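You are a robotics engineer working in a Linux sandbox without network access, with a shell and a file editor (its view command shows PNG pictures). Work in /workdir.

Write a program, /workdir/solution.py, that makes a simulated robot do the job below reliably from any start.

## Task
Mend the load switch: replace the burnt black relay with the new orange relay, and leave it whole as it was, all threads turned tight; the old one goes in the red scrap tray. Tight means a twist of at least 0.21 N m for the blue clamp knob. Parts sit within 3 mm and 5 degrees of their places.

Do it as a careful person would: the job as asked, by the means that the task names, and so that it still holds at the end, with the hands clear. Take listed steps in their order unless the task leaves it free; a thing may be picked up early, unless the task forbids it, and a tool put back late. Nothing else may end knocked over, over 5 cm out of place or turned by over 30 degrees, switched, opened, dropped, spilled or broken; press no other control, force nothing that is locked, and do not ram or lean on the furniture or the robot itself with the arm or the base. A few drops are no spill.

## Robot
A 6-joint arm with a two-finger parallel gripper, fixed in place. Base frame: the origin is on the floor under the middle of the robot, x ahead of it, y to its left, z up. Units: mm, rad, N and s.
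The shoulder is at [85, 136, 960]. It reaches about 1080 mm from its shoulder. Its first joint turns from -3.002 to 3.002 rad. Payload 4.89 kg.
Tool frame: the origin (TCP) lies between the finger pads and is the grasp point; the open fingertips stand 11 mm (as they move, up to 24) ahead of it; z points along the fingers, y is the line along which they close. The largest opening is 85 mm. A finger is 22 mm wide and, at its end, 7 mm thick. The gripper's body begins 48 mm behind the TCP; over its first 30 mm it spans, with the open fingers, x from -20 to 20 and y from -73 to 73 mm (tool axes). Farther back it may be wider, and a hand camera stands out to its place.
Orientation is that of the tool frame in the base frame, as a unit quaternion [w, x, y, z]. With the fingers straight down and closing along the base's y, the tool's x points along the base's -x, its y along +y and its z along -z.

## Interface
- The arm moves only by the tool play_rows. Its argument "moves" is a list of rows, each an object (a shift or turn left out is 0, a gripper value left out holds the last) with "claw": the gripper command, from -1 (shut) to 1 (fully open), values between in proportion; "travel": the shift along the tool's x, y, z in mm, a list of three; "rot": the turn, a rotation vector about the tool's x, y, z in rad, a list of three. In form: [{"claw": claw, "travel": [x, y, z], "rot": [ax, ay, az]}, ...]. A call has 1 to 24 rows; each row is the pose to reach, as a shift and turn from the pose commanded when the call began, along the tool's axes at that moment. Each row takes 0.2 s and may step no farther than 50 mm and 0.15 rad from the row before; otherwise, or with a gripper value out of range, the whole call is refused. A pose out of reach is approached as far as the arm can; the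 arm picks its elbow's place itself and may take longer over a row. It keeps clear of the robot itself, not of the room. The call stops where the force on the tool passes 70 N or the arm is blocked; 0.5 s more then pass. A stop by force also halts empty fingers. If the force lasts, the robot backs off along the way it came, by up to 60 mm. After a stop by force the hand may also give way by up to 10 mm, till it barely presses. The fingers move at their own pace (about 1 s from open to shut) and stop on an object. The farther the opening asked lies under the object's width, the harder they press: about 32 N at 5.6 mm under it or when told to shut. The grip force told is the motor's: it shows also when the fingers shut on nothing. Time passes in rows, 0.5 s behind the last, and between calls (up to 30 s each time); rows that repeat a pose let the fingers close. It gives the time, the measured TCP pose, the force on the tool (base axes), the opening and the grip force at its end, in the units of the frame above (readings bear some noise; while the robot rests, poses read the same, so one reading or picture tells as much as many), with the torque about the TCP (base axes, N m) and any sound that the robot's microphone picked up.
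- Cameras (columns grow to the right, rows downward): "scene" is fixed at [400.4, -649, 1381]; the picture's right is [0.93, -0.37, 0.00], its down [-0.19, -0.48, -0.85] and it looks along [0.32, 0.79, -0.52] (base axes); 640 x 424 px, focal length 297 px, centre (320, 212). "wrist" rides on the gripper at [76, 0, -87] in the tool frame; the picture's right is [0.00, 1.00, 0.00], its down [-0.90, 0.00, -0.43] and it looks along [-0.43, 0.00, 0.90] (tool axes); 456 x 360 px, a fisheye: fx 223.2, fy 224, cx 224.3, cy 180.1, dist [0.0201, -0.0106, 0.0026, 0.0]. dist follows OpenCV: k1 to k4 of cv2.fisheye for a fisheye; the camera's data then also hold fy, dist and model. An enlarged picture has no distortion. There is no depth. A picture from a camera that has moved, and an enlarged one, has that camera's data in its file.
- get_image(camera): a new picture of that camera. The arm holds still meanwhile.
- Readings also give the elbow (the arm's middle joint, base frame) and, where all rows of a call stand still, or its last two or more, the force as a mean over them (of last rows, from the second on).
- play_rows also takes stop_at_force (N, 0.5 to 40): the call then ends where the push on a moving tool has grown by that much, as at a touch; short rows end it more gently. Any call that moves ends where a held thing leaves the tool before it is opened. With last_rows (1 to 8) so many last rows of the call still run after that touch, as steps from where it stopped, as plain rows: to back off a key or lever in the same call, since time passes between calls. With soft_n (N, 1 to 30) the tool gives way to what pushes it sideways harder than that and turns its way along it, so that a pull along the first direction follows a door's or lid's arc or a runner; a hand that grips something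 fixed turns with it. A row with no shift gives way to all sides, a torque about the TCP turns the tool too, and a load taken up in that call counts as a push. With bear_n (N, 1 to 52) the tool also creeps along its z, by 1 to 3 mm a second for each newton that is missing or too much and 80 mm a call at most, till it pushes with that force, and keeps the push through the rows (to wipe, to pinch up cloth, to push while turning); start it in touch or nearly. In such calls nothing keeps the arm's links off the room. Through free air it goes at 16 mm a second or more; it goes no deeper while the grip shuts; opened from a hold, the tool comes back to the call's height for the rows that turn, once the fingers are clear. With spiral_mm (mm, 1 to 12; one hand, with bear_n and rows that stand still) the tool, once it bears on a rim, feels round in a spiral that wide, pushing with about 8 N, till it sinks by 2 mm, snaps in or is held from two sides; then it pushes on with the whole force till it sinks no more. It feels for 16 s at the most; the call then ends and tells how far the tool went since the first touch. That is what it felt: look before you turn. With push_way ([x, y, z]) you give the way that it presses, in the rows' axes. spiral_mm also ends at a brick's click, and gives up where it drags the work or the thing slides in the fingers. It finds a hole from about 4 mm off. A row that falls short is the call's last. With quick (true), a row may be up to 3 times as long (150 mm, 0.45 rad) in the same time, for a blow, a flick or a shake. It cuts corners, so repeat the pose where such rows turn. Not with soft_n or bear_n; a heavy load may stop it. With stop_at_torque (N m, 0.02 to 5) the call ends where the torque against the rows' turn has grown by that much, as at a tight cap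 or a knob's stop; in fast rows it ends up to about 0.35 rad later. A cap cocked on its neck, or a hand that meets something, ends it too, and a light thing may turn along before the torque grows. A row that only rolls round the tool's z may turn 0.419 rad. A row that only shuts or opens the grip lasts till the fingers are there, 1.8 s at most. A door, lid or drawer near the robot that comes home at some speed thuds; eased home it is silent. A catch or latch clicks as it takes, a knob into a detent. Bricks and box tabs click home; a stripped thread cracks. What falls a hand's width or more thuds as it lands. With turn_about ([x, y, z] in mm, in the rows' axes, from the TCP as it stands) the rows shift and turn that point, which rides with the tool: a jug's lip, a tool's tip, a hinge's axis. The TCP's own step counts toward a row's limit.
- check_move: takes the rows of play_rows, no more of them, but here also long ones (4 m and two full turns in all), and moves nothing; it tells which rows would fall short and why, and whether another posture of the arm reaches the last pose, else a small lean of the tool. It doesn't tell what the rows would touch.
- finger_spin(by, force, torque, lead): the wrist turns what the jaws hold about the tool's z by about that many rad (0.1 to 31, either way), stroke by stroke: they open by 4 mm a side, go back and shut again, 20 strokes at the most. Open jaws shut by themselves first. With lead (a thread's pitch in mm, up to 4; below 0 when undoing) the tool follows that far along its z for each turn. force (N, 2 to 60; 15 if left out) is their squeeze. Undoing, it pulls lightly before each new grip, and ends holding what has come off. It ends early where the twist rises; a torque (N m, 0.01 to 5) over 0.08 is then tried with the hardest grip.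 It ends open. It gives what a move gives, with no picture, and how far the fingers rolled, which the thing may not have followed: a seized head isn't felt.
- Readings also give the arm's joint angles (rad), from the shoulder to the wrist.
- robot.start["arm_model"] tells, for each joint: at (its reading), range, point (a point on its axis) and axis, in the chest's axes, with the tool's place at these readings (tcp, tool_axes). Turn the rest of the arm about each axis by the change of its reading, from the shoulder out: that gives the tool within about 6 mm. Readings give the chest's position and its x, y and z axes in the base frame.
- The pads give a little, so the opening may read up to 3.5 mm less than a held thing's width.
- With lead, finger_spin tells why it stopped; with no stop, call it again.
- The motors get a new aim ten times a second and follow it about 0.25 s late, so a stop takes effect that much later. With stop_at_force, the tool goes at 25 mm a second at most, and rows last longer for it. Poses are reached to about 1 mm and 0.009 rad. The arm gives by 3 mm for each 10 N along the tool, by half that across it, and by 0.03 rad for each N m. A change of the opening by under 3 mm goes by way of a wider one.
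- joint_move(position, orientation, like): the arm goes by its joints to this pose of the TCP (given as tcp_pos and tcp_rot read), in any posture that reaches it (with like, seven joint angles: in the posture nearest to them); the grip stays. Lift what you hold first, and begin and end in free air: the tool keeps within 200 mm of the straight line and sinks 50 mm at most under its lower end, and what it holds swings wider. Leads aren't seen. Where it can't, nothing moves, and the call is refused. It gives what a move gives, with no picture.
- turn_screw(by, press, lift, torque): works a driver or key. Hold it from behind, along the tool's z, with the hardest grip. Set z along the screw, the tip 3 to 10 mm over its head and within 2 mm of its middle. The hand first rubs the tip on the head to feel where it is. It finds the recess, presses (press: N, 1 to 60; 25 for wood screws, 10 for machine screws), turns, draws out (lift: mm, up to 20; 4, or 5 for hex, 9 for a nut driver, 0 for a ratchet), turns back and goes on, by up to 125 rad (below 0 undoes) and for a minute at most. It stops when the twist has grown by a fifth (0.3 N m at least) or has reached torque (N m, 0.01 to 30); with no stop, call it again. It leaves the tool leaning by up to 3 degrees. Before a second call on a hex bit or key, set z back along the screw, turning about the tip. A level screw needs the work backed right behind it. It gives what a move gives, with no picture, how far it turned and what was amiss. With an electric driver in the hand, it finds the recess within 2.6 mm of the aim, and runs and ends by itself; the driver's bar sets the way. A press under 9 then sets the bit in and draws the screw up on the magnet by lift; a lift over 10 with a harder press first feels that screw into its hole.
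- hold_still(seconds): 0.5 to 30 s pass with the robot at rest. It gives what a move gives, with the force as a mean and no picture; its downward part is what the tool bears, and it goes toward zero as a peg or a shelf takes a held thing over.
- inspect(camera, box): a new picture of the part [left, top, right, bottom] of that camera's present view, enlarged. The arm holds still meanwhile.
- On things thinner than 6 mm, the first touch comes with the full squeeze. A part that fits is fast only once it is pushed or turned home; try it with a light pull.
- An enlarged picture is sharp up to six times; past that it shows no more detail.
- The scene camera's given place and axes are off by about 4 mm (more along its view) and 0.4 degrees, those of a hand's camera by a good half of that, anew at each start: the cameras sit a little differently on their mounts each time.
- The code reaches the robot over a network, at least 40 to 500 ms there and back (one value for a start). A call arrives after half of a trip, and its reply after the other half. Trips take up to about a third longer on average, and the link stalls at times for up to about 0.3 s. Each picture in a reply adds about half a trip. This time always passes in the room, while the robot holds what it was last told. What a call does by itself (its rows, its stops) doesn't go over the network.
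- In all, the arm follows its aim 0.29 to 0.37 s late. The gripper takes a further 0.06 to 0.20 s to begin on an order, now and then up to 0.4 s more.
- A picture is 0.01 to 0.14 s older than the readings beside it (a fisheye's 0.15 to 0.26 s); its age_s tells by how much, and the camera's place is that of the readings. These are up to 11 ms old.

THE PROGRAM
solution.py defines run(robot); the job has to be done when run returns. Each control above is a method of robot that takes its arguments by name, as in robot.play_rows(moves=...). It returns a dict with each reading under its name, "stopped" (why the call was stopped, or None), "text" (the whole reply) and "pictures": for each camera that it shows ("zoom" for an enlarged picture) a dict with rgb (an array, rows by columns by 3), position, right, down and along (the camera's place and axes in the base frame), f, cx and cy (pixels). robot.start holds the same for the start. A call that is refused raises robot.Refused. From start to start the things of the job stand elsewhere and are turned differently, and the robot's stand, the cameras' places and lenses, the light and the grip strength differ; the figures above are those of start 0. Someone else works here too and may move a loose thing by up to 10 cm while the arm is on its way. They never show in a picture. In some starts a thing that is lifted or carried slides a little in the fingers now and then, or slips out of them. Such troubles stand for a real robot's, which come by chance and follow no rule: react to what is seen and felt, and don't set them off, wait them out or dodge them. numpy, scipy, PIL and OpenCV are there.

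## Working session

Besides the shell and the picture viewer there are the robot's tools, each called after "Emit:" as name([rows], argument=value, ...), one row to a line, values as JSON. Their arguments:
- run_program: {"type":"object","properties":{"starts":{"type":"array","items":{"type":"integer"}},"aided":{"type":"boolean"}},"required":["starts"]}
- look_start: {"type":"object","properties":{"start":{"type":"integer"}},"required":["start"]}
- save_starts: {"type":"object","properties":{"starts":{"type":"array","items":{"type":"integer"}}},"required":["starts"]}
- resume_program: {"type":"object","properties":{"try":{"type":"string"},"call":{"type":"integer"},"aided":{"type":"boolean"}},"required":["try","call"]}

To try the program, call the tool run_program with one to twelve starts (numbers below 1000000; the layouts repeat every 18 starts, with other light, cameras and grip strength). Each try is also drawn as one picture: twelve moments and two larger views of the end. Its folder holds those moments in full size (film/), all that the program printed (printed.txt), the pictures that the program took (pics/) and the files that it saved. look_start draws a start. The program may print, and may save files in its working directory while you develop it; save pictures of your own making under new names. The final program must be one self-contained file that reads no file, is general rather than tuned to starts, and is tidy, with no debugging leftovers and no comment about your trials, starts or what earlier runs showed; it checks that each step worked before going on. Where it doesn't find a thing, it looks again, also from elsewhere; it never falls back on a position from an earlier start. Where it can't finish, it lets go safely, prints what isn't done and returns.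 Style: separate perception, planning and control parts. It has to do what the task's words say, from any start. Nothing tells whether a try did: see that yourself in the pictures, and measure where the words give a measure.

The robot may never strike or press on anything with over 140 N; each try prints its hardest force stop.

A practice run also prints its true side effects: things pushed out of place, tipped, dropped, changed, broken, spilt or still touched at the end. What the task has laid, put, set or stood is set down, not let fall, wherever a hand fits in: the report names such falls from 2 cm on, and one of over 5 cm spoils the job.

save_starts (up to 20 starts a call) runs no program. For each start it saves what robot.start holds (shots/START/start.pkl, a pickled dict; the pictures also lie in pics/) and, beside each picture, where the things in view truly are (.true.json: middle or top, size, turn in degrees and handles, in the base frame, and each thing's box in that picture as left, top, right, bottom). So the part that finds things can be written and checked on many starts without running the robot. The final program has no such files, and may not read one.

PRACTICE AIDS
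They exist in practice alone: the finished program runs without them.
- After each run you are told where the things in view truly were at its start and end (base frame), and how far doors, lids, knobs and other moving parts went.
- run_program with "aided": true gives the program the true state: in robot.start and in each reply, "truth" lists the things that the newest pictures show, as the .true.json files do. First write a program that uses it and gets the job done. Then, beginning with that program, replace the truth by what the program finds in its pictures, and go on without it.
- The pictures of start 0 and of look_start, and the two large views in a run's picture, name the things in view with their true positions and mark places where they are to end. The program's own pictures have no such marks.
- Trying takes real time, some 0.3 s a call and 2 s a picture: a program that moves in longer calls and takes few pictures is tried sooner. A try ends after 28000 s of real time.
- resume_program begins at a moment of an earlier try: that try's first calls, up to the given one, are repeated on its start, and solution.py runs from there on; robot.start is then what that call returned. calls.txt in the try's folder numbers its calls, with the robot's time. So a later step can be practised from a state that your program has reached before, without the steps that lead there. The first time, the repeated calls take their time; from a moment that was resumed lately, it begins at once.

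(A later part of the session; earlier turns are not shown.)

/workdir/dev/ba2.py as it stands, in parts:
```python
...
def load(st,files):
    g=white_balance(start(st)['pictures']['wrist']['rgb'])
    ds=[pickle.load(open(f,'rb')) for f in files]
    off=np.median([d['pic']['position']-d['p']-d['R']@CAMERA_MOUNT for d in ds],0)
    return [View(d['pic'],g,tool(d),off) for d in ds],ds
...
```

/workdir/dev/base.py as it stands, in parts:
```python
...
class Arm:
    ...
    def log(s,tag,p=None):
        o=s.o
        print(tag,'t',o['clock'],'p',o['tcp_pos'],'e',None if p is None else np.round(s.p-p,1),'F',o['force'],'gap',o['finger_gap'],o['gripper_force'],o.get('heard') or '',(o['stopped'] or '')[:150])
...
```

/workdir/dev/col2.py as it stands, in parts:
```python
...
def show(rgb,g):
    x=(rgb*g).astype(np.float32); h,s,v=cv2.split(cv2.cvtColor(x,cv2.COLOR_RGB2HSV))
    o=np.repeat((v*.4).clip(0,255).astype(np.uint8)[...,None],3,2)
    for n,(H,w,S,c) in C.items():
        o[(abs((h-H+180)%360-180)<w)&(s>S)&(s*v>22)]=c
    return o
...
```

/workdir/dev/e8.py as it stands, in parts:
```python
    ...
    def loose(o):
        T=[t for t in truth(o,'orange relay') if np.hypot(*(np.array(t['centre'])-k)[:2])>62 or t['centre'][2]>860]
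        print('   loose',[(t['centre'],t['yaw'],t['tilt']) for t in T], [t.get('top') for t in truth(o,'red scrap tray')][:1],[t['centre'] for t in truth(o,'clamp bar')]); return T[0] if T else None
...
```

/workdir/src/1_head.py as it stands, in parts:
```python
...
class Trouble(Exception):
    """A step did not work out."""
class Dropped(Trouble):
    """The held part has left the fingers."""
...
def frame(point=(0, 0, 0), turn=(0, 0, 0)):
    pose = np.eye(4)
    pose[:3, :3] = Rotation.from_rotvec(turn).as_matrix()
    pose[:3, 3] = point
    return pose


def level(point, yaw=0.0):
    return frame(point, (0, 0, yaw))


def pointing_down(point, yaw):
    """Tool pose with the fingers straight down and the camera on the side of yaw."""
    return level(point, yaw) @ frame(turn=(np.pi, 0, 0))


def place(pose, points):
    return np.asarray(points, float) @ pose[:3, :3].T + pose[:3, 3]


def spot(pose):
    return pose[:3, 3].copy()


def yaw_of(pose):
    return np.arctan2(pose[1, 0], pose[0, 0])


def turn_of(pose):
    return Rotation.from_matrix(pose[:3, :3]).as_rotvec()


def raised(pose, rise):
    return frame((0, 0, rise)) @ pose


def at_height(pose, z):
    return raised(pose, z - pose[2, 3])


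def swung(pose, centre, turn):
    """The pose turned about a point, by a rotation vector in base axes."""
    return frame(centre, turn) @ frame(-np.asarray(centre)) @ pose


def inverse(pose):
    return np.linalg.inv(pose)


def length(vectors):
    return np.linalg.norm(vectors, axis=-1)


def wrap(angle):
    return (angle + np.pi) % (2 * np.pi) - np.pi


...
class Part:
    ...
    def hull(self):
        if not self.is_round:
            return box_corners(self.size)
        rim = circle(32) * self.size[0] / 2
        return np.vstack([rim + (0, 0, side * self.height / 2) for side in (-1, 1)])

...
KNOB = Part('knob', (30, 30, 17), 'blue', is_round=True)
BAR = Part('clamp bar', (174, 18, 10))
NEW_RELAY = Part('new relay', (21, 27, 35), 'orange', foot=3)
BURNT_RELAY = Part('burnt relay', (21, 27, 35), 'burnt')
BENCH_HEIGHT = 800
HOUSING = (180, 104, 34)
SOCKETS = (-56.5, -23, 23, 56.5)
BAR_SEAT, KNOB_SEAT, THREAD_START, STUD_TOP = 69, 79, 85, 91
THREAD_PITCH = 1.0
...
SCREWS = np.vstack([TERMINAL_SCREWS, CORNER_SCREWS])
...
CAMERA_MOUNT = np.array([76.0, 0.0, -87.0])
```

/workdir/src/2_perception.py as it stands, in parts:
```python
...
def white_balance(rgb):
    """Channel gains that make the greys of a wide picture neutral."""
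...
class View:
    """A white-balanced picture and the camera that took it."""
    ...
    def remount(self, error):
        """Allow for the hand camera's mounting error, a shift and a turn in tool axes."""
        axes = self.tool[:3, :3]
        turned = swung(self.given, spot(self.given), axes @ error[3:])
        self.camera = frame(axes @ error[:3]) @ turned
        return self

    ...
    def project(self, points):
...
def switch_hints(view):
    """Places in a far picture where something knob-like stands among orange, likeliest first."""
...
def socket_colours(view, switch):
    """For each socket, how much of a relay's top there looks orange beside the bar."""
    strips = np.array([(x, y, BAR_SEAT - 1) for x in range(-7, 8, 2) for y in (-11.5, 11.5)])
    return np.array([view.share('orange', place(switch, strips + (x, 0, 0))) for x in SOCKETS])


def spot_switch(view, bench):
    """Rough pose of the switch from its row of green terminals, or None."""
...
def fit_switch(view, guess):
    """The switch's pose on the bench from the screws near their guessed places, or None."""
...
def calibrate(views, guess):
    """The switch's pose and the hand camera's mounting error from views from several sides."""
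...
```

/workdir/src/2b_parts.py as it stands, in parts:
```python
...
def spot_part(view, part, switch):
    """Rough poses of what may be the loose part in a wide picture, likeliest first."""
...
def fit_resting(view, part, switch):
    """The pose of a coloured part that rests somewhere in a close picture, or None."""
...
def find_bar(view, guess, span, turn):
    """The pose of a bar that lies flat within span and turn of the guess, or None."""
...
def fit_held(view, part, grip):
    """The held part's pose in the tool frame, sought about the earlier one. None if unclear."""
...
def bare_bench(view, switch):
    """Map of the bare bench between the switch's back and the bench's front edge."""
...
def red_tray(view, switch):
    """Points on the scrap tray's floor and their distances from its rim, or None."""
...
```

View /workdir/pics/m.png

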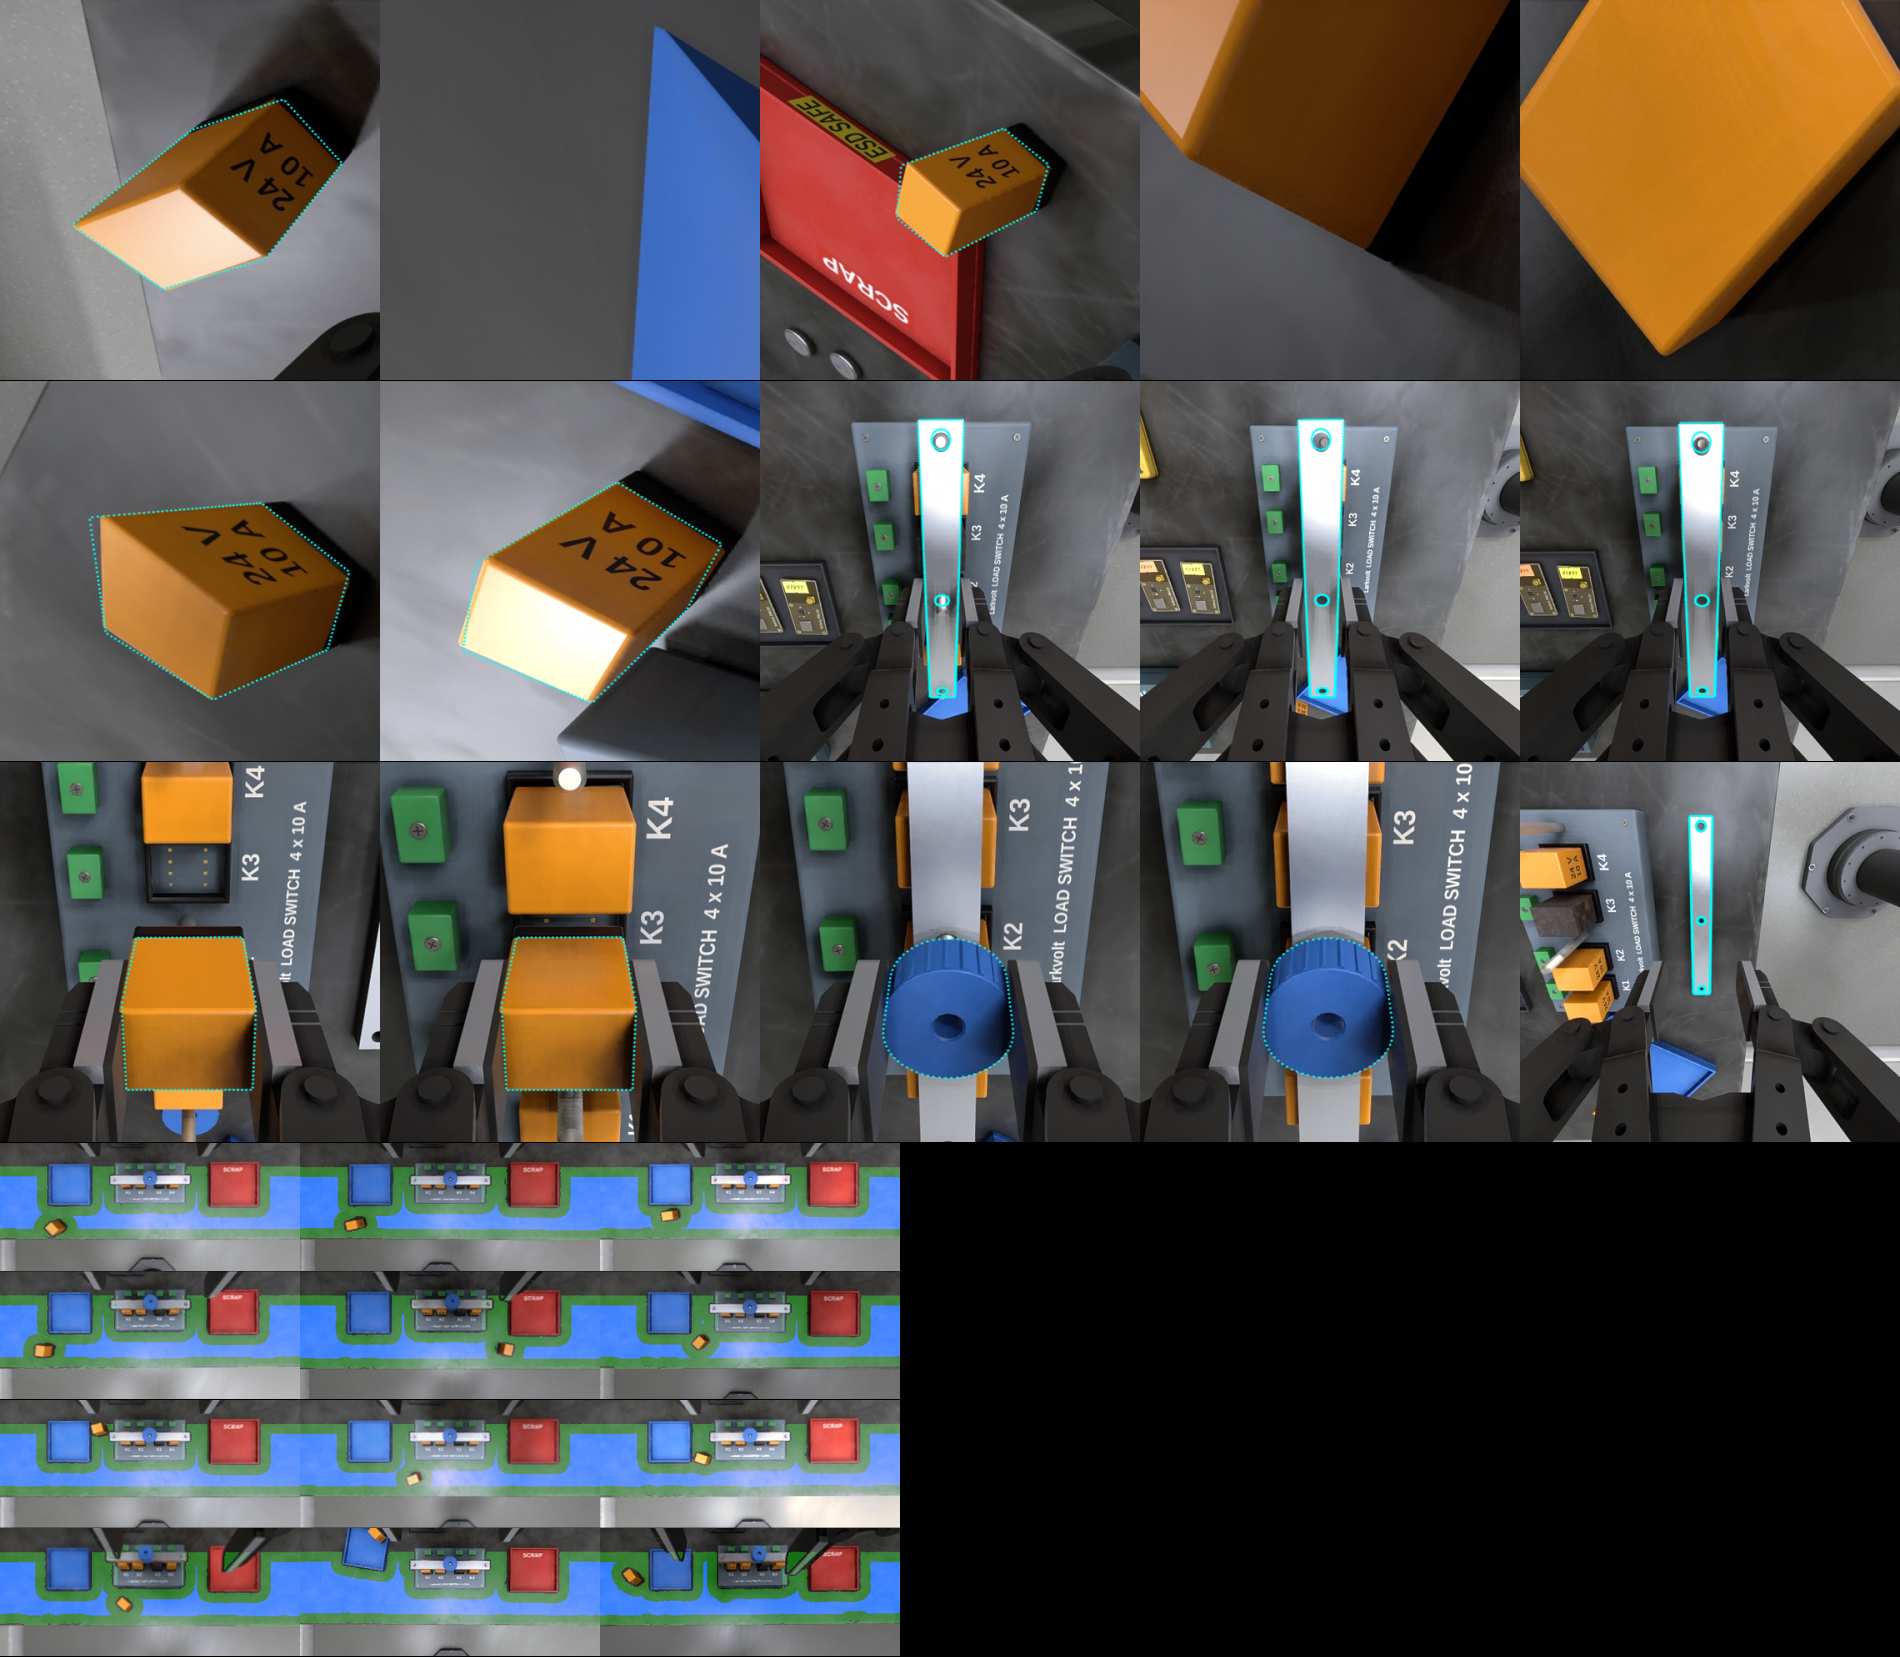

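```bash
cd /workdir && sed -i "s/'orange', foot=3/'orange', foot=5/" src/1_head.py && cat > src/3_planning.py <<'E'
# ======================================================================================
# Planning
# ======================================================================================

FINGERTIP = 23.5
GRIP_DEPTH = {KNOB: 13.5, BAR: 8.0, NEW_RELAY: 20.0, BURNT_RELAY: 20.0}
FINGER_ROOM = 9.0


class Reach:
    """The arm's kinematics: which tool poses it reaches, and which way the wrist must roll."""

    MARGIN = np.array([0.05, 0.05, 0.0, 0.2, 0.05, 0.05, 0.05])

    def __init__(self, start):
        model = start['arm_model']
        chest = frame(start['chest position'])
        chest[:3, :3] = np.transpose(start['chest axes'])
        tool = frame(model['tcp'])
        tool[:3, :3] = np.transpose(model['tool_axes'])
        self.home, self.tool = np.array(model['at']), chest @ tool
        self.limits = np.array(model['range'])
        self.points = place(chest, model['point'])
        self.axes = np.array(model['axis']) @ chest[:3, :3].T

    def _forward(self, angles):
        chain, points, axes = np.eye(4), [], []
        for point, axis, angle in zip(self.points, self.axes, angles - self.home):
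            points.append(place(chain, point))
            axes.append(chain[:3, :3] @ axis)
            chain = chain @ swung(np.eye(4), point, axis * angle)
        tool = chain @ self.tool
        return tool, np.hstack([np.cross(axes, spot(tool) - points) / 500, axes]).T

    def bearing(self, point):
        """Direction from the robot's first axis to a point."""
        return np.arctan2(*(point - self.points[0])[1::-1])

    def solve(self, goal):
        """Joint angles for the pose in the arm's present posture, or None."""
        angles = self.home.copy()
        swivel = wrap(self.bearing(spot(goal)) - self.bearing(spot(self.tool)))
        angles[0] += swivel
        angles[-1] += wrap(yaw_of(self.tool) + swivel - yaw_of(goal))
        for _ in range(20):
            tool, jacobian = self._forward(angles)
            error = np.concatenate([(spot(goal) - spot(tool)) / 500, turn_of(goal @ inverse(tool))])
            if length(error) < 1e-3:
                angles[-1] = wrap(angles[-1])
                low, high = self.limits[:, 0] + self.MARGIN, self.limits[:, 1] - self.MARGIN
                return angles if np.all((angles >= low) & (angles <= high)) else None
            step = jacobian.T @ np.linalg.solve(jacobian @ jacobian.T + 1e-4 * np.eye(6), error)
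            angles += step / max(1, abs(step).max() / 0.4)
        return None

    def allows(self, *poses):
        return all(self.solve(pose) is not None for pose in poses)

    def nearest(self, pose, lowest):
        """The pose, brought down to lowest and then toward the robot until it is in reach."""
        for _ in range(40):
            for yaw in (0, 0.25, -0.25):
                if self.allows(pose @ level((0, 0, 0), yaw)):
                    return pose @ level((0, 0, 0), yaw)
            inward = -level((0, 0, 0), self.bearing(spot(pose)))[:3, 0] * 10
            pose = frame(inward + (0, 0, max(-10, min(0, lowest - pose[2, 3])))) @ pose
        raise Trouble('a viewpoint is out of reach')

    def legs(self, start, angles, goal):
        """Poses on the way to the goal, between which the wrist rolls the way that is free."""
        final = self.solve(goal)
        if final is None:
            raise Trouble('a pose is out of reach')
        relative = inverse(start) @ goal
        roll = np.arctan2(relative[1, 0] - relative[0, 1], relative[0, 0] + relative[1, 1])
        needed = (final[-1] - angles[-1]) - (final[0] - angles[0])
        roll = needed + wrap(roll - needed)
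        lean = turn_of(relative @ level((0, 0, 0), -roll))
        count = int(max((abs(roll) + length(lean)) / 2.5, length(spot(relative)) / 700)) + 1
        return [start @ frame(spot(relative) * part, lean * part) @ level((0, 0, 0), roll * part)
                for part in np.arange(1, count + 1) / count]


def hand_points(gap):
    """Points on the outside of the fingers, the gripper's body and the camera, in the tool frame."""
    half = gap / 2
    profile = ((11, half, FINGERTIP), (11, half + 8, FINGERTIP), (11, half + 10, -10),
               (14, half + 24, -22), (20, 50, -48), (20, 73, -48))
    hand = [(i * x, j * y, z) for x, y, z in profile for i in (-1, 0, 1) for j in (-1, 1)]
    return np.array(hand + [(x, y, -65) for x in (55, 78, 100) for y in (-22, 0, 22)])


def switch_blocks(switch):
    """The switch as obstacles, each a pose and a size."""
    return [(switch @ frame((0, y, size[2] / 2)), size) for y, size in (
        (0, HOUSING), (38, (132, 14, 44)), (0, (140, 32, BAR_SEAT)),
        (0, (BAR.size[0], BAR.size[1], THREAD_START)), (0, (30, 30, KNOB_SEAT + KNOB.height)))]


def clearance(points, blocks):
    """Least distance of the points from the blocks."""
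    return min((abs(place(inverse(pose), points)) - np.array(size) / 2).max(1).min()
               for pose, size in blocks)


def width_across(part, pose, tool):
    return np.ptp(place(inverse(tool) @ pose, part.hull)[:, 1])


def grasp_from_above(part, pose, yaw):
    """Tool pose for gripping the part where it lies, the fingertips just off what it rests on."""
    heights = place(pose, part.hull)[:, 2]
    tips = max(heights.max() - GRIP_DEPTH[part], heights.min() + 2)
    return pointing_down((*pose[:2, 3], tips + FINGERTIP), yaw)


def grasp_yaws(part, pose):
    """Tool headings at which the fingers meet flat sides of the part, the fitting ones first."""
    if part.is_round and abs(pose[2, 2]) > 0.7:
        return [np.arange(0, 2 * np.pi, np.pi / 12)]
    groups = []
    for axis in (2,) if part.is_round else (1, 0):
        if abs(pose[2, axis]) < 0.5 and part.size[axis] < 60:
            groups.append(np.arctan2(pose[1, axis], pose[0, axis]) + np.array([-1, 1]) * np.pi / 2)
    return groups


def plan_grasp(part, pose, reach, blocks, liked_yaw, hover):
    """A grasp from above that is in reach and keeps the hand off the obstacles."""
    for yaws in grasp_yaws(part, pose):
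        options = []
        for yaw in yaws:
            tool = grasp_from_above(part, pose, yaw)
            gap = width_across(part, pose, tool) + FINGER_ROOM
            room = clearance(place(tool, hand_points(gap)), blocks)
            if room > 1:
                options.append((abs(wrap(yaw - liked_yaw)) - min(room, 10) / 4, tool))
        for _, tool in sorted(options, key=lambda option: option[0]):
            if reach.allows(tool, at_height(tool, hover)):
                return tool
    raise Trouble(f'the fingers cannot get at the {part.name}')


def plan_parking(part, switch, room, blocks, reach, yaw, hover, liked):
    """A pose on the bare bench for the part, near the liked point, with room for the hand."""
    along = np.linspace(-1, 1, 15)[:, None] * (part.size[0] - part.size[1]) / 2 * (1, 0, 0)
    points = place(switch, [(x, y, part.height / 2) for x in range(-240, 241, 8)
                            for y in range(-160, 41, 4)])
    spare = np.array([room(points + shift).ravel() for shift in place(level((0, 0, 0), yaw), along)]
                     ).min(0) - part.size[1] / 2
    cost = length((points - liked)[:, :2]) - 8 * np.minimum(spare, 32)
    for index in [i for i in np.argsort(cost) if spare[i] > 10][:400]:
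        pose = level(points[index], yaw)
        tool = grasp_from_above(part, pose, yaw)
        body = place(pose, np.vstack([along + corner for corner in part.hull.clip(-15, 15)]))
        hand = place(tool, hand_points(part.size[1] + 2 * FINGER_ROOM))
        if (clearance(hand, blocks) > 8 and clearance(body, blocks) > 18
                and reach.allows(tool, at_height(tool, hover))):
            return pose
    raise Trouble(f'there is no free place for the {part.name}')


def plan_scrapping(tray, reach, yaw, hover):
    """A pose for the burnt relay well inside the tray and in reach."""
    points, room = tray
    order = [i for i in np.argsort(-room) if room[i] > 28]
    for index in order[:1] + order[1::12]:
        pose = level(points[index] + (0, 0, BURNT_RELAY.height / 2), yaw)
        tool = grasp_from_above(BURNT_RELAY, pose, yaw)
        if reach.allows(at_height(tool, hover), tool):
            return pose
    raise Trouble('the scrap tray is out of reach')


def tool_for(part, target, grip, liked_yaw):
    """Tool pose that brings the held part to the target, using the part's symmetry."""
    tool = target @ inverse(grip)
    off = wrap(liked_yaw - yaw_of(tool))
    turn = off if part.is_round else np.pi * round(off / np.pi)
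    return target @ level((0, 0, 0), turn) @ inverse(grip)


E
cat > src/4_control.py <<'E'
# ======================================================================================
# Control
# ======================================================================================

def tool_pose(reply):
    w, x, y, z = reply['tcp_rot']
    return frame(reply['tcp_pos'], Rotation.from_quat([x, y, z, w]).as_rotvec())


def claw_for(gap):
    return float(np.clip(gap / 42.5 - 1, -1, 1))


class Arm:
    """Moves in base-frame poses. It keeps track of the commanded pose and checks each arrival."""

    MOST_ROWS = 24
    ROLL_ROW = 0.4

    def __init__(self, robot):
        self.robot = robot
        self.reach = Reach(robot.start)
        self._read(robot.start)
        self.aim = self.pose

    def _read(self, reply):
        self.reply = reply
        self.pose = tool_pose(reply)
        self.angles = np.array(reply['joint angles'])
        self.gap = reply['finger_gap']
        self.force = np.array(reply['force'])

    def _play(self, rows, end, **options):
        """Play rows that lead to the pose end. True if a stop that was asked for ended them."""
        try:
            self._read(self.robot.play_rows(moves=rows, **options))
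        except self.robot.Refused as refusal:
            raise Trouble(f'a move was refused: {refusal}')
        stopped = self.reply['stopped']
        miss = inverse(end) @ self.pose
        short = length(spot(miss)) > 8 or length(turn_of(miss)) > 0.06
        self.aim = self.pose if stopped or short or 'bear_n' in options else end
        if stopped and 'left the tool' in stopped:
            raise Dropped('the part slipped out of the fingers')
        if stopped and not options:
            raise Trouble(f'the arm was stopped: {stopped}')
        if short and not stopped and 'bear_n' not in options:
            raise Trouble('the arm fell short of its aim')
        return bool(stopped)

    def _line(self, goal, step, rest, gap=None, **options):
        while True:
            way = inverse(self.aim) @ goal
            shift, turn = spot(way), turn_of(way)
            count = int(np.ceil(max(length(shift) / step, length(turn) / 0.14, 1e-6)))
            last = count + rest <= self.MOST_ROWS
            parts = ([*np.arange(1, count + 1) / count] + [1] * rest if last
                     else np.arange(1, min(count, self.MOST_ROWS + 1)) / count)
            rows = [dict(travel=(shift * part).tolist(), rot=(turn * part).tolist())
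                    for part in parts]
            if gap is not None:
                rows[0]['claw'] = claw_for(gap)
            if self._play(rows, self.aim @ frame(shift * parts[-1], turn * parts[-1]), **options):
                return True
            if last:
                return False

    def move(self, goal, step=35, rest=2, gap=None):
        """Go straight to the pose through free air."""
        legs = self.reach.legs(self.aim, self.angles, goal)
        for leg in legs:
            self._line(leg, step, rest if leg is legs[-1] else 0, gap)

    def settle(self, goal, tolerance=0.35):
        """Trim the pose until the readings agree with the goal."""
        for _ in range(4):
            miss = inverse(goal) @ self.pose
            if length(miss[:2, 3]) < tolerance and length(turn_of(miss)) < 0.006:
                break
            self.aim = self.pose
            self._line(goal, 5, 2)

    def feel(self, goal, step, force=4):
        """Go slowly toward the pose. True if something was touched on the way."""
        return self._line(goal, step, 0, stop_at_force=force)

    def bear(self, force, spiral=None):
        """Push straight down with this force, feeling round for a hole if a spiral is given."""
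        options = dict(bear_n=force, push_way=(-self.aim[2, :3]).tolist())
        if spiral:
            options['spiral_mm'] = spiral
        self._play([dict(travel=[0, 0, 0])] * 6, self.aim, **options)

    def open(self, gap):
        self._play([dict(claw=claw_for(gap))], self.aim)

    def shut(self):
        """Shut the fingers and give the width of what is between them."""
        self._play([dict(claw=-1), dict(claw=-1)], self.aim)
        return self.gap

    def roll_room(self, way):
        """How far the wrist can still roll that way (+1 is clockwise from above)."""
        return max(way * (self.reach.limits[-1, int(way > 0)] - self.angles[-1]) - 0.2, 0.0)

    def roll(self, angle, advance=0.0, row=ROLL_ROW, **options):
        """Roll about the tool's z while advancing along it. True if a stop ended it."""
        count = int(np.ceil(max(abs(angle) / row, 1e-6)))
        rows = [dict(travel=[0, 0, advance * part], rot=[0, 0, angle * part])
                for part in [*np.arange(1, count + 1) / count, 1]]
        return self._play(rows, self.aim @ level((0, 0, advance), angle), **options)

    def twist(self):
        """The torque about the vertical that the tool puts on what it holds, clockwise."""
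        readings = [self.reply['moment'][2]]
        for _ in range(4):
            self._read(self.robot.hold_still(seconds=0.5))
            readings.append(self.reply['moment'][2])
        return float(np.median(readings))


class Eye:
    """The hand camera, with its place tied to the arm's own readings."""

    def __init__(self, robot, arm):
        self.robot, self.arm = robot, arm
        picture = robot.start['pictures']['wrist']
        self.gains = white_balance(picture['rgb'])
        self.first = View(picture, self.gains, arm.pose)
        self.offsets = [picture['position'] - place(arm.pose, CAMERA_MOUNT)]
        self.mount_error = np.zeros(6)

    def _view(self, reply):
        picture = next(iter(reply['pictures'].values()))
        tool = self.arm.pose
        self.offsets.append(picture['position'] - place(tool, CAMERA_MOUNT))
        offset = np.median(self.offsets, 0)
        tool = frame(self.offsets[-1] - offset) @ tool
        return View(picture, self.gains, tool, offset).remount(self.mount_error)

    def wide(self):
        return self._view(self.robot.get_image(camera='wrist'))

    def zoom(self, points, margin=8):
        """An enlarged picture of the points."""
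        pixels = self.first.project(place(self.first.tool @ inverse(self.arm.pose), points))
        low, high = pixels.min(0), pixels.max(0)
        half = np.minimum(max((high - low).max() / 2 + margin, 38), self.first.size / 2)
        centre = np.clip((low + high) / 2, half, self.first.size - half)
        box = [int(value) for value in (*(centre - half), *(centre + half))]
        return self._view(self.robot.inspect(camera='wrist', box=box))


E
cat > src/5_job.py <<'E'
# ======================================================================================
# The job
# ======================================================================================

WANTED_TWIST, LEAST_TWIST = 0.32, 0.25
KNOB_GAP = 41


class Job:
    def __init__(self, robot):
        self.robot = robot
        self.arm = Arm(robot)
        self.eye = Eye(robot, self.arm)
        self.reach = self.arm.reach
        self.switch = self.socket = self.room = None
        self.loose = {}
        self.held = self.grip = None

    # ---- Places ----------------------------------------------------------------------

    @property
    def bench(self):
        return BENCH_HEIGHT if self.switch is None else self.switch[2, 3]

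    @property
    def work_yaw(self):
        """The tool's heading for work on the switch: the fingers close across the bar."""
        yaw = yaw_of(self.switch)
        outward = self.reach.bearing(spot(self.switch))
        return yaw if abs(wrap(yaw - outward)) > 0.8 else yaw + np.pi

    def seat(self, part, height, x=0.0):
        """The part's pose on the switch with its underside at this height."""
        return self.switch @ frame((x, 0, height + part.height / 2))

    def clear_height(self, hang=FINGERTIP):
        """The tool's height at which it passes over the switch with what hangs below it."""
        if self.held:
            hang = max(hang, place(self.grip, self.held.hull)[:, 2].max())
        return self.bench + KNOB_SEAT + KNOB.height + 8 + hang

    def blocks(self, but=None):
        return switch_blocks(self.switch) + [(pose, part.size) for part, pose in self.loose.items()
                                             if part is not but]

    # ---- Moving about ----------------------------------------------------------------

    def rise(self):
        if self.arm.aim[2, 3] < self.clear_height() - 2:
            self.arm.move(at_height(self.arm.aim, self.clear_height()), step=20, rest=0)

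    def fly(self, goal, gap=None):
        """Go over everything to the pose, or to above it if it is a low one."""
        self.rise()
        self.arm.move(at_height(goal, max(goal[2, 3], self.clear_height())), gap=gap)

    def view_from(self, point, yaw, height, lean=(0, 0, 0)):
        """Take the hand camera over the point, as far as the arm reaches."""
        pose = swung(pointing_down((*point[:2], self.bench + height), yaw), point, lean)
        self.fly(self.reach.nearest(pose, self.clear_height() + 15), None if self.held else 85)

    def survey(self, point, turn=0.0):
        """A wide picture of the bench around the point, from the robot's side."""
        outward = self.reach.bearing(point)
        self.view_from(point + level((0, 0, 0), outward)[:3, 0] * 10, outward + np.pi + turn, 220)
        return self.eye.wide()

    def search(self, point):
        """Wide pictures from over the point and then from around it."""
        yield self.survey(point)
        yield self.survey(point, np.pi / 2)
        for shift in ((-170, 0, 0), (170, 0, 0)):
            yield self.survey(point + self.switch[:3, :3] @ shift)

    # ---- Finding things --------------------------------------------------------------

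    def find_switch(self):
        """Find the switch and calibrate the hand camera on its screws."""
        picture = next(iter(self.robot.get_image(camera='scene')['pictures'].values()))
        hints = switch_hints(View(picture, white_balance(picture['rgb'])))[:3]
        sweep = [(750 * np.cos(a), 750 * np.sin(a), 0) for a in (0, 0.45, 0.9, 1.35, -0.45, -0.9)]
        for point in hints + sweep:
            guess = spot_switch(self.survey(np.array([*point[:2], self.bench])), self.bench)
            if guess is not None:
                break
        else:
            raise Trouble('the switch is nowhere to be seen')
        self.switch, views = guess, []
        yaw, along = self.work_yaw, guess[:3, 0]
        toward_robot = wrap(self.reach.bearing(spot(guess)) + np.pi - yaw)
        for turn, shift, height, lean in ((np.pi, 0, 150, 0), (toward_robot, 50, 160, 0),
                                          (0, 60, 160, 0.35), (0, 0, 145, 0)):
            point = place(guess, (0, shift, 150))
            self.view_from(point, yaw + turn, height, along * lean)
            views.append(self.eye.zoom(place(guess, SCREWS)))
            guess = next((g for g in [spot_switch(views[0], self.bench)] if g is not None), guess)
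        self.switch, self.eye.mount_error = calibrate(views, guess)

    def watch_switch(self):
        """Update the switch's pose from where the hand is. Gives the picture."""
        for _ in range(3):
            view = self.eye.zoom(place(self.switch, SCREWS))
            pose = fit_switch(view, self.switch)
            if pose is not None:
                self.switch = pose
                return view
            back = self.arm.aim
            for wide in self.search(spot(self.switch)):
                found = spot_switch(wide, self.bench)
                if found is not None:
                    back = found @ inverse(self.switch) @ back
                    self.switch = at_height(found, self.bench)
                    break
            self.fly(back)
        raise Trouble('the switch cannot be made out')

    def over_switch(self, x=0.0):
        self.fly(pointing_down(place(self.switch, (x, 0, 0)), self.work_yaw),
                 None if self.held else 60)
        return self.watch_switch()

    def look_for(self, part):
        """Rough poses of a loose part, from one wide picture after another."""
        around = spot(self.loose.get(part, self.switch))
        for view in self.search(around):
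            if part is BAR:
                flat = level((*around[:2], self.bench + BAR.height / 2))
                found = [find_bar(view, flat, 150, np.pi / 2)]
            else:
                found = spot_part(view, part, self.switch)
            yield from (pose for pose in found[:2] if pose is not None)

    def look_at(self, part, pose):
        """The loose part's exact pose if it lies near the given one, else None."""
        view = self.eye.zoom(place(pose, part.hull), 20)
        return find_bar(view, pose, 12, 0.1) if part is BAR else fit_resting(view, part, self.switch)

    def gauge(self):
        """Check that the part is still held, and see how it sits in the fingers now."""
        part = self.held
        if self.arm.gap < min(part.size) - 5:
            raise Dropped(f'the {part.name} is not in the fingers')
        if part is not BURNT_RELAY:
            view = self.eye.zoom(place(self.arm.pose @ self.grip, part.hull), 14)
            grip = fit_held(view, part, self.grip)
            if grip is not None:
                self.grip = grip

    # ---- Taking and putting ----------------------------------------------------------

    def close_on(self, part, pose, tool):
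        """Come down to the tool pose with open fingers and grip the part."""
        width = width_across(part, pose, tool)
        self.arm.move(raised(tool, GRIP_DEPTH[part] + 8), step=25, gap=width + 1.5 * FINGER_ROOM)
        self.arm.settle(raised(tool, GRIP_DEPTH[part] + 8), 0.5)
        if self.arm.feel(tool, 3, 6) and self.arm.pose[2, 3] > tool[2, 3] + 3:
            raise Trouble(f'the fingers met something on the way to the {part.name}')
        if abs(self.arm.shut() - width) > 4:
            self.arm.open(width + 2 * FINGER_ROOM)
            raise Trouble(f'the fingers did not get the {part.name}')
        self.hold(part, pose)

    def hold(self, part, pose):
        self.held, self.grip = part, inverse(self.arm.pose) @ pose
        self.grip[1, 3] = 0
        self.loose.pop(part, None)

    def let_go(self):
        self.arm.open(self.arm.gap + 1.3 * FINGER_ROOM)
        self.held = self.grip = None

    def fetch(self, part):
        """Pick the loose part up from the bench, unless it is in the hand already."""
        if self.held is part:
            return
        known = [self.loose[part]] if part in self.loose else []
        for source in (known, self.look_for(part)):
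            for pose in source:
                for _ in range(3):
                    tool = plan_grasp(part, pose, self.reach, self.blocks(part), self.work_yaw - 0.6,
                                      self.clear_height(40))
                    self.fly(tool, 60)
                    seen = self.look_at(part, pose)
                    if seen is None:
                        break
                    moved, pose = length(spot(seen) - spot(pose)), seen
                    self.loose[part] = pose
                    if moved < 12:
                        self.close_on(part, pose, plan_grasp(
                            part, pose, self.reach, self.blocks(part), yaw_of(tool),
                            self.clear_height(40)))
                        return
        raise Trouble(f'the {part.name} is nowhere to be seen')

    def set_down(self, target):
        """Carry the held part to the target and let go once it stands there."""
        part = self.held
        self.fly(tool_for(part, target, self.grip, yaw_of(target)))
        self.gauge()
        tool = tool_for(part, target, self.grip, yaw_of(target))
        self.arm.move(raised(tool, 45), step=25, rest=0)
        touched = self.arm.feel(raised(tool, 8), 5) or self.arm.feel(raised(tool, -8), 1.5, 3)
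        if not touched or self.arm.pose[2, 3] > tool[2, 3] + 12:
            raise Trouble(f'the {part.name} found no firm place')
        self.loose[part] = at_height(self.arm.pose @ self.grip, target[2, 3])
        self.let_go()

    def look_round(self):
        """Map the bare bench and note where the new relay stands."""
        view = self.survey(spot(self.switch))
        self.room = bare_bench(view, self.switch)
        for pose in spot_part(view, NEW_RELAY, self.switch)[:1]:
            self.loose[NEW_RELAY] = pose

    def parking(self, part):
        """A free place for the part; the one for the knob leaves room for the bar."""
        blocks = self.blocks(part)
        if part is KNOB and BAR not in self.loose:
            blocks.append((self.parking(BAR), BAR.size))
        liked = place(self.switch, (0 if part is BAR else -60, -90, 0))
        return plan_parking(part, self.switch, self.room, blocks, self.reach, self.work_yaw,
                            self.clear_height(40), liked)

    def insert(self, seat, entry, push):
        """Lower the held part into its seat; entry is how far above that it meets its guides."""
        part = self.held
        self.gauge()
        tool = tool_for(part, seat, self.grip, self.work_yaw)
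        self.arm.move(raised(tool, entry + 14), step=15, rest=0)
        touched = self.arm.feel(raised(tool, entry + 3), 3)
        if not touched:
            self.arm.settle(raised(tool, entry + 3))
            self.arm.feel(raised(tool, -4), 1.2)
        if self.arm.pose[2, 3] > tool[2, 3] + 2.5:
            self.arm.bear(push, spiral=4)
        if push > 10:
            self.arm.bear(push)
        if self.arm.pose[2, 3] > tool[2, 3] + 2.5:
            raise Trouble(f'the {part.name} does not go into its place')

    # ---- The knob's thread -----------------------------------------------------------

    def knob_stroke(self, way, height, **options):
        """Take a fresh grip on the knob, whose underside is at this height, and turn it.

        Gives the angle turned and whether a stop ended it."""
        wanted = grasp_from_above(KNOB, self.seat(KNOB, height), 0)[2, 3]
        self.arm.open(KNOB_GAP)
        self.arm.roll(-way * self.arm.roll_room(-way), self.arm.aim[2, 3] - wanted)
        self.arm.settle(pointing_down((*self.switch[:2, 3], wanted), yaw_of(self.arm.aim)), 0.6)
        if not 26 < self.arm.shut() < 32:
            raise Trouble('the knob is not on its stud')
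        before, angle = self.arm.angles[-1], way * self.arm.roll_room(way)
        stopped = self.arm.roll(angle, angle / (2 * np.pi) * THREAD_PITCH, **options)
        return abs(self.arm.angles[-1] - before), stopped

    def straddle_knob(self, height):
        """Bring the open fingers down on both sides of the knob on its stud."""
        tool = grasp_from_above(KNOB, self.seat(KNOB, height), self.work_yaw)
        self.arm.move(raised(tool, 20), gap=KNOB_GAP)
        self.arm.settle(raised(tool, 20))
        if self.arm.feel(tool, 3, 6):
            raise Trouble('the fingers met something on the way to the knob')

    def knob_is_caught(self):
        """Pull lightly on the gripped knob; one that is off its thread comes up."""
        start = self.arm.aim
        caught = self.arm.feel(raised(start, 4), 1, 4)
        if caught:
            self.arm.move(at_height(self.arm.aim, start[2, 3]), rest=0)
        return caught

    def unscrew_knob(self):
        self.over_switch()
        height = KNOB_SEAT
        self.straddle_knob(height)
        for _ in range(14):
            angle, _ = self.knob_stroke(-1, min(height, THREAD_START))
            height += angle / (2 * np.pi) * THREAD_PITCH
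            if height > THREAD_START - 1 and not self.knob_is_caught():
                self.hold(KNOB, self.seat(KNOB, min(height, THREAD_START + 1) + 4))
                return
        raise Trouble('the knob does not come off')

    def tighten_knob(self):
        height = THREAD_START
        self.over_switch()
        self.straddle_knob(height)
        for _ in range(14):
            angle, stopped = self.knob_stroke(1, max(height, KNOB_SEAT), stop_at_torque=0.12)
            height -= angle / (2 * np.pi) * THREAD_PITCH
            if stopped and self.final_turns():
                break
        else:
            raise Trouble('the knob does not get tight')
        self.arm.open(KNOB_GAP)

    def final_turns(self):
        """Turn the gripped knob in small steps to the wanted twist. False if it needs a new grip."""
        for _ in range(12):
            twist = self.arm.twist()
            if twist >= WANTED_TWIST:
                return True
            step = float(np.clip((WANTED_TWIST - twist) / 0.35, 0.1, 0.35))
            if self.arm.roll_room(1) < step:
                return False
            self.arm.roll(step, row=0.1)
        return False

    # ---- The steps -------------------------------------------------------------------

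    def remove_knob(self):
        if KNOB in self.loose:
            return
        self.look_round()
        target = self.parking(KNOB)
        if not self.held:
            self.unscrew_knob()
        self.set_down(target)

    def remove_bar(self):
        if BAR in self.loose:
            return
        self.look_round()
        target = self.parking(BAR)
        if not self.held:
            self.over_switch()
            seat = self.seat(BAR, BAR_SEAT)
            self.close_on(BAR, seat, grasp_from_above(BAR, seat, self.work_yaw))
            if self.arm.feel(raised(self.arm.aim, STUD_TOP - BAR_SEAT + 3), 3, 10):
                raise Trouble('the clamp bar sticks on its posts')
        self.set_down(target)

    def scrap_burnt_relay(self):
        if not self.held:
            orange = socket_colours(self.over_switch(20), self.switch)
            self.socket = SOCKETS[orange.argmin()]
            seat = self.seat(BURNT_RELAY, HOUSING[2], self.socket)
            self.close_on(BURNT_RELAY, seat, grasp_from_above(BURNT_RELAY, seat, self.work_yaw))
            if self.arm.feel(raised(self.arm.aim, 15), 2, 25):
                raise Trouble('the burnt relay sticks in its socket')
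        self.fly(pointing_down(place(self.switch, (130, -30, 0)), self.work_yaw))
        tray = red_tray(self.eye.wide(), self.switch)
        self.set_down(plan_scrapping(tray, self.reach, self.work_yaw, self.clear_height()))

    def fit_new_relay(self):
        self.fetch(NEW_RELAY)
        self.over_switch(self.socket)
        self.insert(self.seat(NEW_RELAY, HOUSING[2], self.socket), 7, 18)
        self.let_go()

    def fit_bar(self):
        self.fetch(BAR)
        self.over_switch()
        self.insert(self.seat(BAR, BAR_SEAT), STUD_TOP - BAR_SEAT, 8)
        self.let_go()

    def fit_knob(self):
        self.fetch(KNOB)
        self.over_switch()
        self.insert(self.seat(KNOB, THREAD_START), STUD_TOP - THREAD_START, 6)
        self.let_go()

    def attempt(self, step):
        for tries_left in (2, 1, 0):
            try:
                return step()
            except Trouble as trouble:
                print(f'{step.__name__}: {trouble}')
                if isinstance(trouble, Dropped):
                    self.loose[self.held] = self.arm.pose @ self.grip
                    self.held = self.grip = None
                    raise
                if not tries_left:
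                    raise

    def mend(self):
        steps = [self.find_switch, self.remove_knob, self.remove_bar, self.scrap_burnt_relay,
                 self.fit_new_relay, self.fit_bar, self.fit_knob, self.tighten_knob]
        for index, step in enumerate(steps):
            try:
                self.attempt(step)
            except Trouble:
                print('Not done:', ', '.join(s.__name__.replace('_', ' ') for s in steps[index:]))
                break
        self.over_switch()


def run(robot):
    Job(robot).mend()
E
cat > dev/debug.py <<'E'


# ---- dev only ----
import pickle as _pk, traceback as _tb
np.set_printoptions(precision=1, suppress=True, linewidth=200)
_L = dict(job=None, n=0, calls=0, f=None)
def _log(*a):
    if _L['f'] is None: _L['f'] = open('log.txt', 'w')
    print(*a, file=_L['f'], flush=True)
def _uv(p):
    j = _L['job']
    return np.asarray(p) if j.switch is None else place(inverse(j.switch), p)
def _ps(T):
    if T is None: return 'None'
    return '%s y%.1f t%.1f' % (spot(T), np.degrees(yaw_of(T)), np.degrees(np.arccos(min(1, abs(T[2, 2])))))
_play0 = Arm._play
def _play(self, rows, end, **o):
    _L['calls'] += 1
    if _L['calls'] > 700: raise SystemError('too many calls')
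    try: return _play0(self, rows, end, **o)
    finally:
        r = self.reply; m = inverse(end) @ self.pose
        _log('  %6.1f %-16s n%d' % (r['clock'], [f.name for f in _tb.extract_stack()[:-1] if f.name[0] != '_'][-2:], len(rows)), _uv(spot(self.pose)), 'y%.0f' % np.degrees(yaw_of(self.pose)), 'e', spot(m), 'F', self.force, 'M%.2f' % r['moment'][2], 'g', r['finger_gap'], r.get('heard') or '', (r['stopped'] or '')[:170], r['text'][r['text'].find('spiral') - 60:][:260].replace('\n', ' ') if 'spiral_mm' in o else '')
Arm._play = _play
_view0 = Eye._view
def _view(self, reply):
    v = _view0(self, reply); j = _L['job']; _L['n'] += 1
    who = [f.name for f in _tb.extract_stack()[:-1] if f.name[0] != '_' and f.name not in ('zoom', 'wide')][-1]
    name = 'v%03d_%s' % (_L['n'], who)
    _pk.dump(dict(pic=next(iter(reply['pictures'].values())), tool=v.tool, offset=np.median(self.offsets, 0), gains=self.gains, mount=self.mount_error, switch=j.switch, held=j.held and j.held.name, grip=j.grip, truth=reply.get('truth'), gap=j.arm.gap), open(name + '.pkl', 'wb'))
    _log(name, [(t['name'][:7], t.get('centre'), t.get('yaw'), t.get('tilt')) for t in reply.get('truth') or [] if 'centre' in t and who in ('gauge', 'look_at') and length((np.array(t['centre']) - spot(v.tool))[:2]) < 20])
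    return v
Eye._view = _view
def _wrap(name, show):
    f = globals()[name]
    def g(*a, **k):
        r = f(*a, **k); _log('   ', name, show(r, *a)); return r
    globals()[name] = g
_wrap('calibrate', lambda r, *a: (_ps(r[0]), r[1] * [1, 1, 1, 1e3, 1e3, 1e3]))
_wrap('fit_switch', lambda r, *a: _ps(r))
_wrap('fit_resting', lambda r, *a: _ps(r))
_wrap('find_bar', lambda r, *a: _ps(r))
_wrap('fit_held', lambda r, v, p, g: (_ps(g), '->', _ps(r), 'world', r is not None and _ps(v.tool @ r)))
_tw0 = Arm.twist
def _tw(self):
    t = _tw0(self); _log('    twist %.2f' % t); return t
Arm.twist = _tw
_at0 = Job.attempt
def _at(self, step, *a):
    _L['job'] = self; _log('==', step.__name__); return _at0(self, step, *a)
Job.attempt = _at
_run0 = run
def run(robot):
    try: _run0(robot)
    except Exception: print(_tb.format_exc()[-900:])
    print('END t', _L['job'].arm.reply['clock'], 'calls', _L['calls'], 'pics', _L['n'])
E
cat > dev/build.sh <<'E'
#!/bin/sh
cd /workdir; cat src/1_head.py src/2_perception.py src/2b_parts.py src/3_planning.py src/4_control.py src/5_job.py > solution.py
[ "$1" = dbg ] && cat dev/debug.py >> solution.py
python3 -m py_compile solution.py && wc -l solution.py
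E
chmod +x dev/build.sh; dev/build.sh dbg
cat > dev/t3.py <<'E'
import sys,time; sys.path.insert(0,'dev')
exec(open('dev/ba2.py').read().split("if __name__")[0]); exec(open('src/2b_parts.py').read()); exec(open('src/3_planning.py').read())
for st in (0,3,5,6,9,12,15):
    V,D=load(st,[f'runs/011_start{st}/{n}.pkl' for n in('s0','c0','c1','c3')])
    R=Reach(start(st)); S=spot_switch(V[0],800); t=time.time()
    print(st,[None if (a:=R.solve(tool(d))) is None else abs(a-d['o'].get('joint angles',a)).max().round(2) for d in D])
    room=bare_bench(V[0],S); rel=spot_part(V[0],NEW_RELAY,S)[0]; B=switch_blocks(S)+[(rel,NEW_RELAY.size)]
    b=plan_parking(BAR,S,room,B,R,yaw_of(S),944,place(S,(0,-90,0))); k=plan_parking(KNOB,S,room,B+[(b,BAR.size)],R,yaw_of(S),944,place(S,(-60,-90,0)))
    c=plan_scrapping(red_tray(V[0],S),R,yaw_of(S),944); g=plan_grasp(NEW_RELAY,rel,R,switch_blocks(S),yaw_of(S)-.6,944)
    print('  ',[place(inverse(S),spot(x)).round() for x in(b,k,c,g)],np.degrees(yaw_of(g)).round(),'%.1fs'%(time.time()-t))
E
python3 dev/t3.py
```

```text
1430 solution.py
0 [np.float64(0.0), np.float64(0.0), np.float64(0.0), np.float64(0.0)]
   [array([   0., -100.,    5.]), array([-120., -104.,    8.]), array([240.,   2.,  22.]), array([-252., -117.,   38.])] 0.0 0.2s
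3 [None, np.float64(0.0), np.float64(0.0), np.float64(0.0)]
   [array([   0., -100.,    5.]), array([-120.,  -92.,    8.]), array([238.,   6.,  22.]), array([-279., -103.,   38.])] -60.0 0.1s
5 [None, np.float64(0.0), np.float64(0.0), np.float64(0.0)]
   [array([   0., -100.,    5.]), array([-120.,  -92.,    8.]), array([236.,   2.,  22.]), array([ 149., -101.,   38.])] -48.0 0.1s
6 [np.float64(0.0), np.float64(0.0), np.float64(0.0), np.float64(0.0)]
   [array([   8., -100.,    5.]), array([-208., -104.,    8.]), array([234.,   2.,  22.]), array([-132.,  -79.,   38.])] -84.0 0.2s
9 [None, np.float64(0.0), np.float64(0.0), np.float64(0.0)]
   [array([  48., -100.,    5.]), array([-176., -104.,    8.]), array([238.,   4.,  22.]), array([ -96., -102.,   38.])] -108.0 0.1s
12 [None, np.float64(0.0), np.float64(0.0), np.float64(0.0)]
   [array([  72., -108.,    5.]), array([-144., -100.,    8.]), array([204., -20.,  22.]), array([-67., -97.,  38.])] -180.0 0.3s
15 [None, np.float64(0.0), np.float64(0.0), np.float64(0.0)]
   [array([  -0., -100.,    5.]), array([-128.,  -92.,    8.]), array([216., -14.,  22.]), array([-314.,  -25.,   38.])] -12.0 0.3s
```

```bash
cd /workdir && wc -l src/*.py dev/debug.py && dev/build.sh dbg
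```

```text
  141 src/1_head.py
  350 src/2_perception.py
  158 src/2b_parts.py
  182 src/3_planning.py
  153 src/4_control.py
  390 src/5_job.py
   56 dev/debug.py
 1430 total
1430 solution.py
```

Emit:
run_program(starts=[0], aided=true)

```text
start 0: the program ran to its end; ended at 350 s after 200 calls; force stops 0; side effects: none; picture: runs/013_start0/film.png
truly, at the start (base frame, mm): clamp bar middle [527.0, 555.0, 874.0], turned -45.0 degrees; orange relay middle [487.0, 595.0, 852.0], turned -45.0 degrees; orange relay middle [511.0, 571.0, 852.0], turned -45.0 degrees; orange relay middle [267.0, 650.0, 817.0], turned 178.0 degrees; orange relay middle [566.0, 515.0, 852.0], turned -45.0 degrees; blue clamp knob middle [527.0, 555.0, 887.0], turned -45.0 degrees; burnt black relay middle [543.0, 539.0, 852.0], turned -45.0 degrees; red scrap tray top [689.0, 392.0, 804.0], turned -45.0 degrees
truly, at the end (base frame, mm): clamp bar middle [525.0, 551.0, 874.0], turned -54.0 degrees; orange relay middle [492.0, 597.0, 852.0], turned -54.0 degrees; orange relay middle [511.0, 570.0, 852.0], turned -54.0 degrees; orange relay middle [538.0, 533.0, 852.0], turned 126.0 degrees; orange relay middle [558.0, 506.0, 852.0], turned -54.0 degrees; blue clamp knob middle [547.0, 565.0, 847.0], turned -179.0 degrees; burnt black relay middle [688.0, 396.0, 821.0], turned -45.0 degrees; red scrap tray top [689.0, 392.0, 804.0], turned -45.0 degrees; load switch middle [525.0, 552.0, 845.0], turned -54.0 degrees; spare radio module with the yellow sticker middle [575.0, 695.0, 807.0], turned -48.0 degrees; tester contact arm middle [711.0, 632.0, 834.0], turned to -40.0 degrees (shut -40.0, open 0.0); spare radio module with the orange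 sticker middle [610.0, 726.0, 807.0], turned -44.0 degrees; black module tray middle [608.0, 728.0, 804.0], turned -45.0 degrees; coin cell tester middle [721.0, 608.0, 811.0], turned -45.0 degrees; blue spares tray middle [371.0, 711.0, 805.0], turned -45.0 degrees; red scrap tray middle [689.0, 392.0, 805.0], turned -45.0 degrees
truly, parts that move: tester contact arm turns from -40 (shut) to 0 (open) degrees: -40 at the start, -40 to -40 on the way, -40 at the end; jig turn catch turns from 0 (shut) to 90 (open) degrees: 90 at the start, 90 to 90 on the way, 90 at the end; jig clamp turns from 0 (shut) to 105 (open) degrees: 105 at the start, 105 to 105 on the way, 105 at the end
fit_bar: the arm fell short of its aim
tighten_knob: the knob is not on its stud
tighten_knob: the knob is not on its stud
tighten_knob: the knob is not on its stud
Not done: tighten knob
END t 349.6 calls 173 pics 26
```

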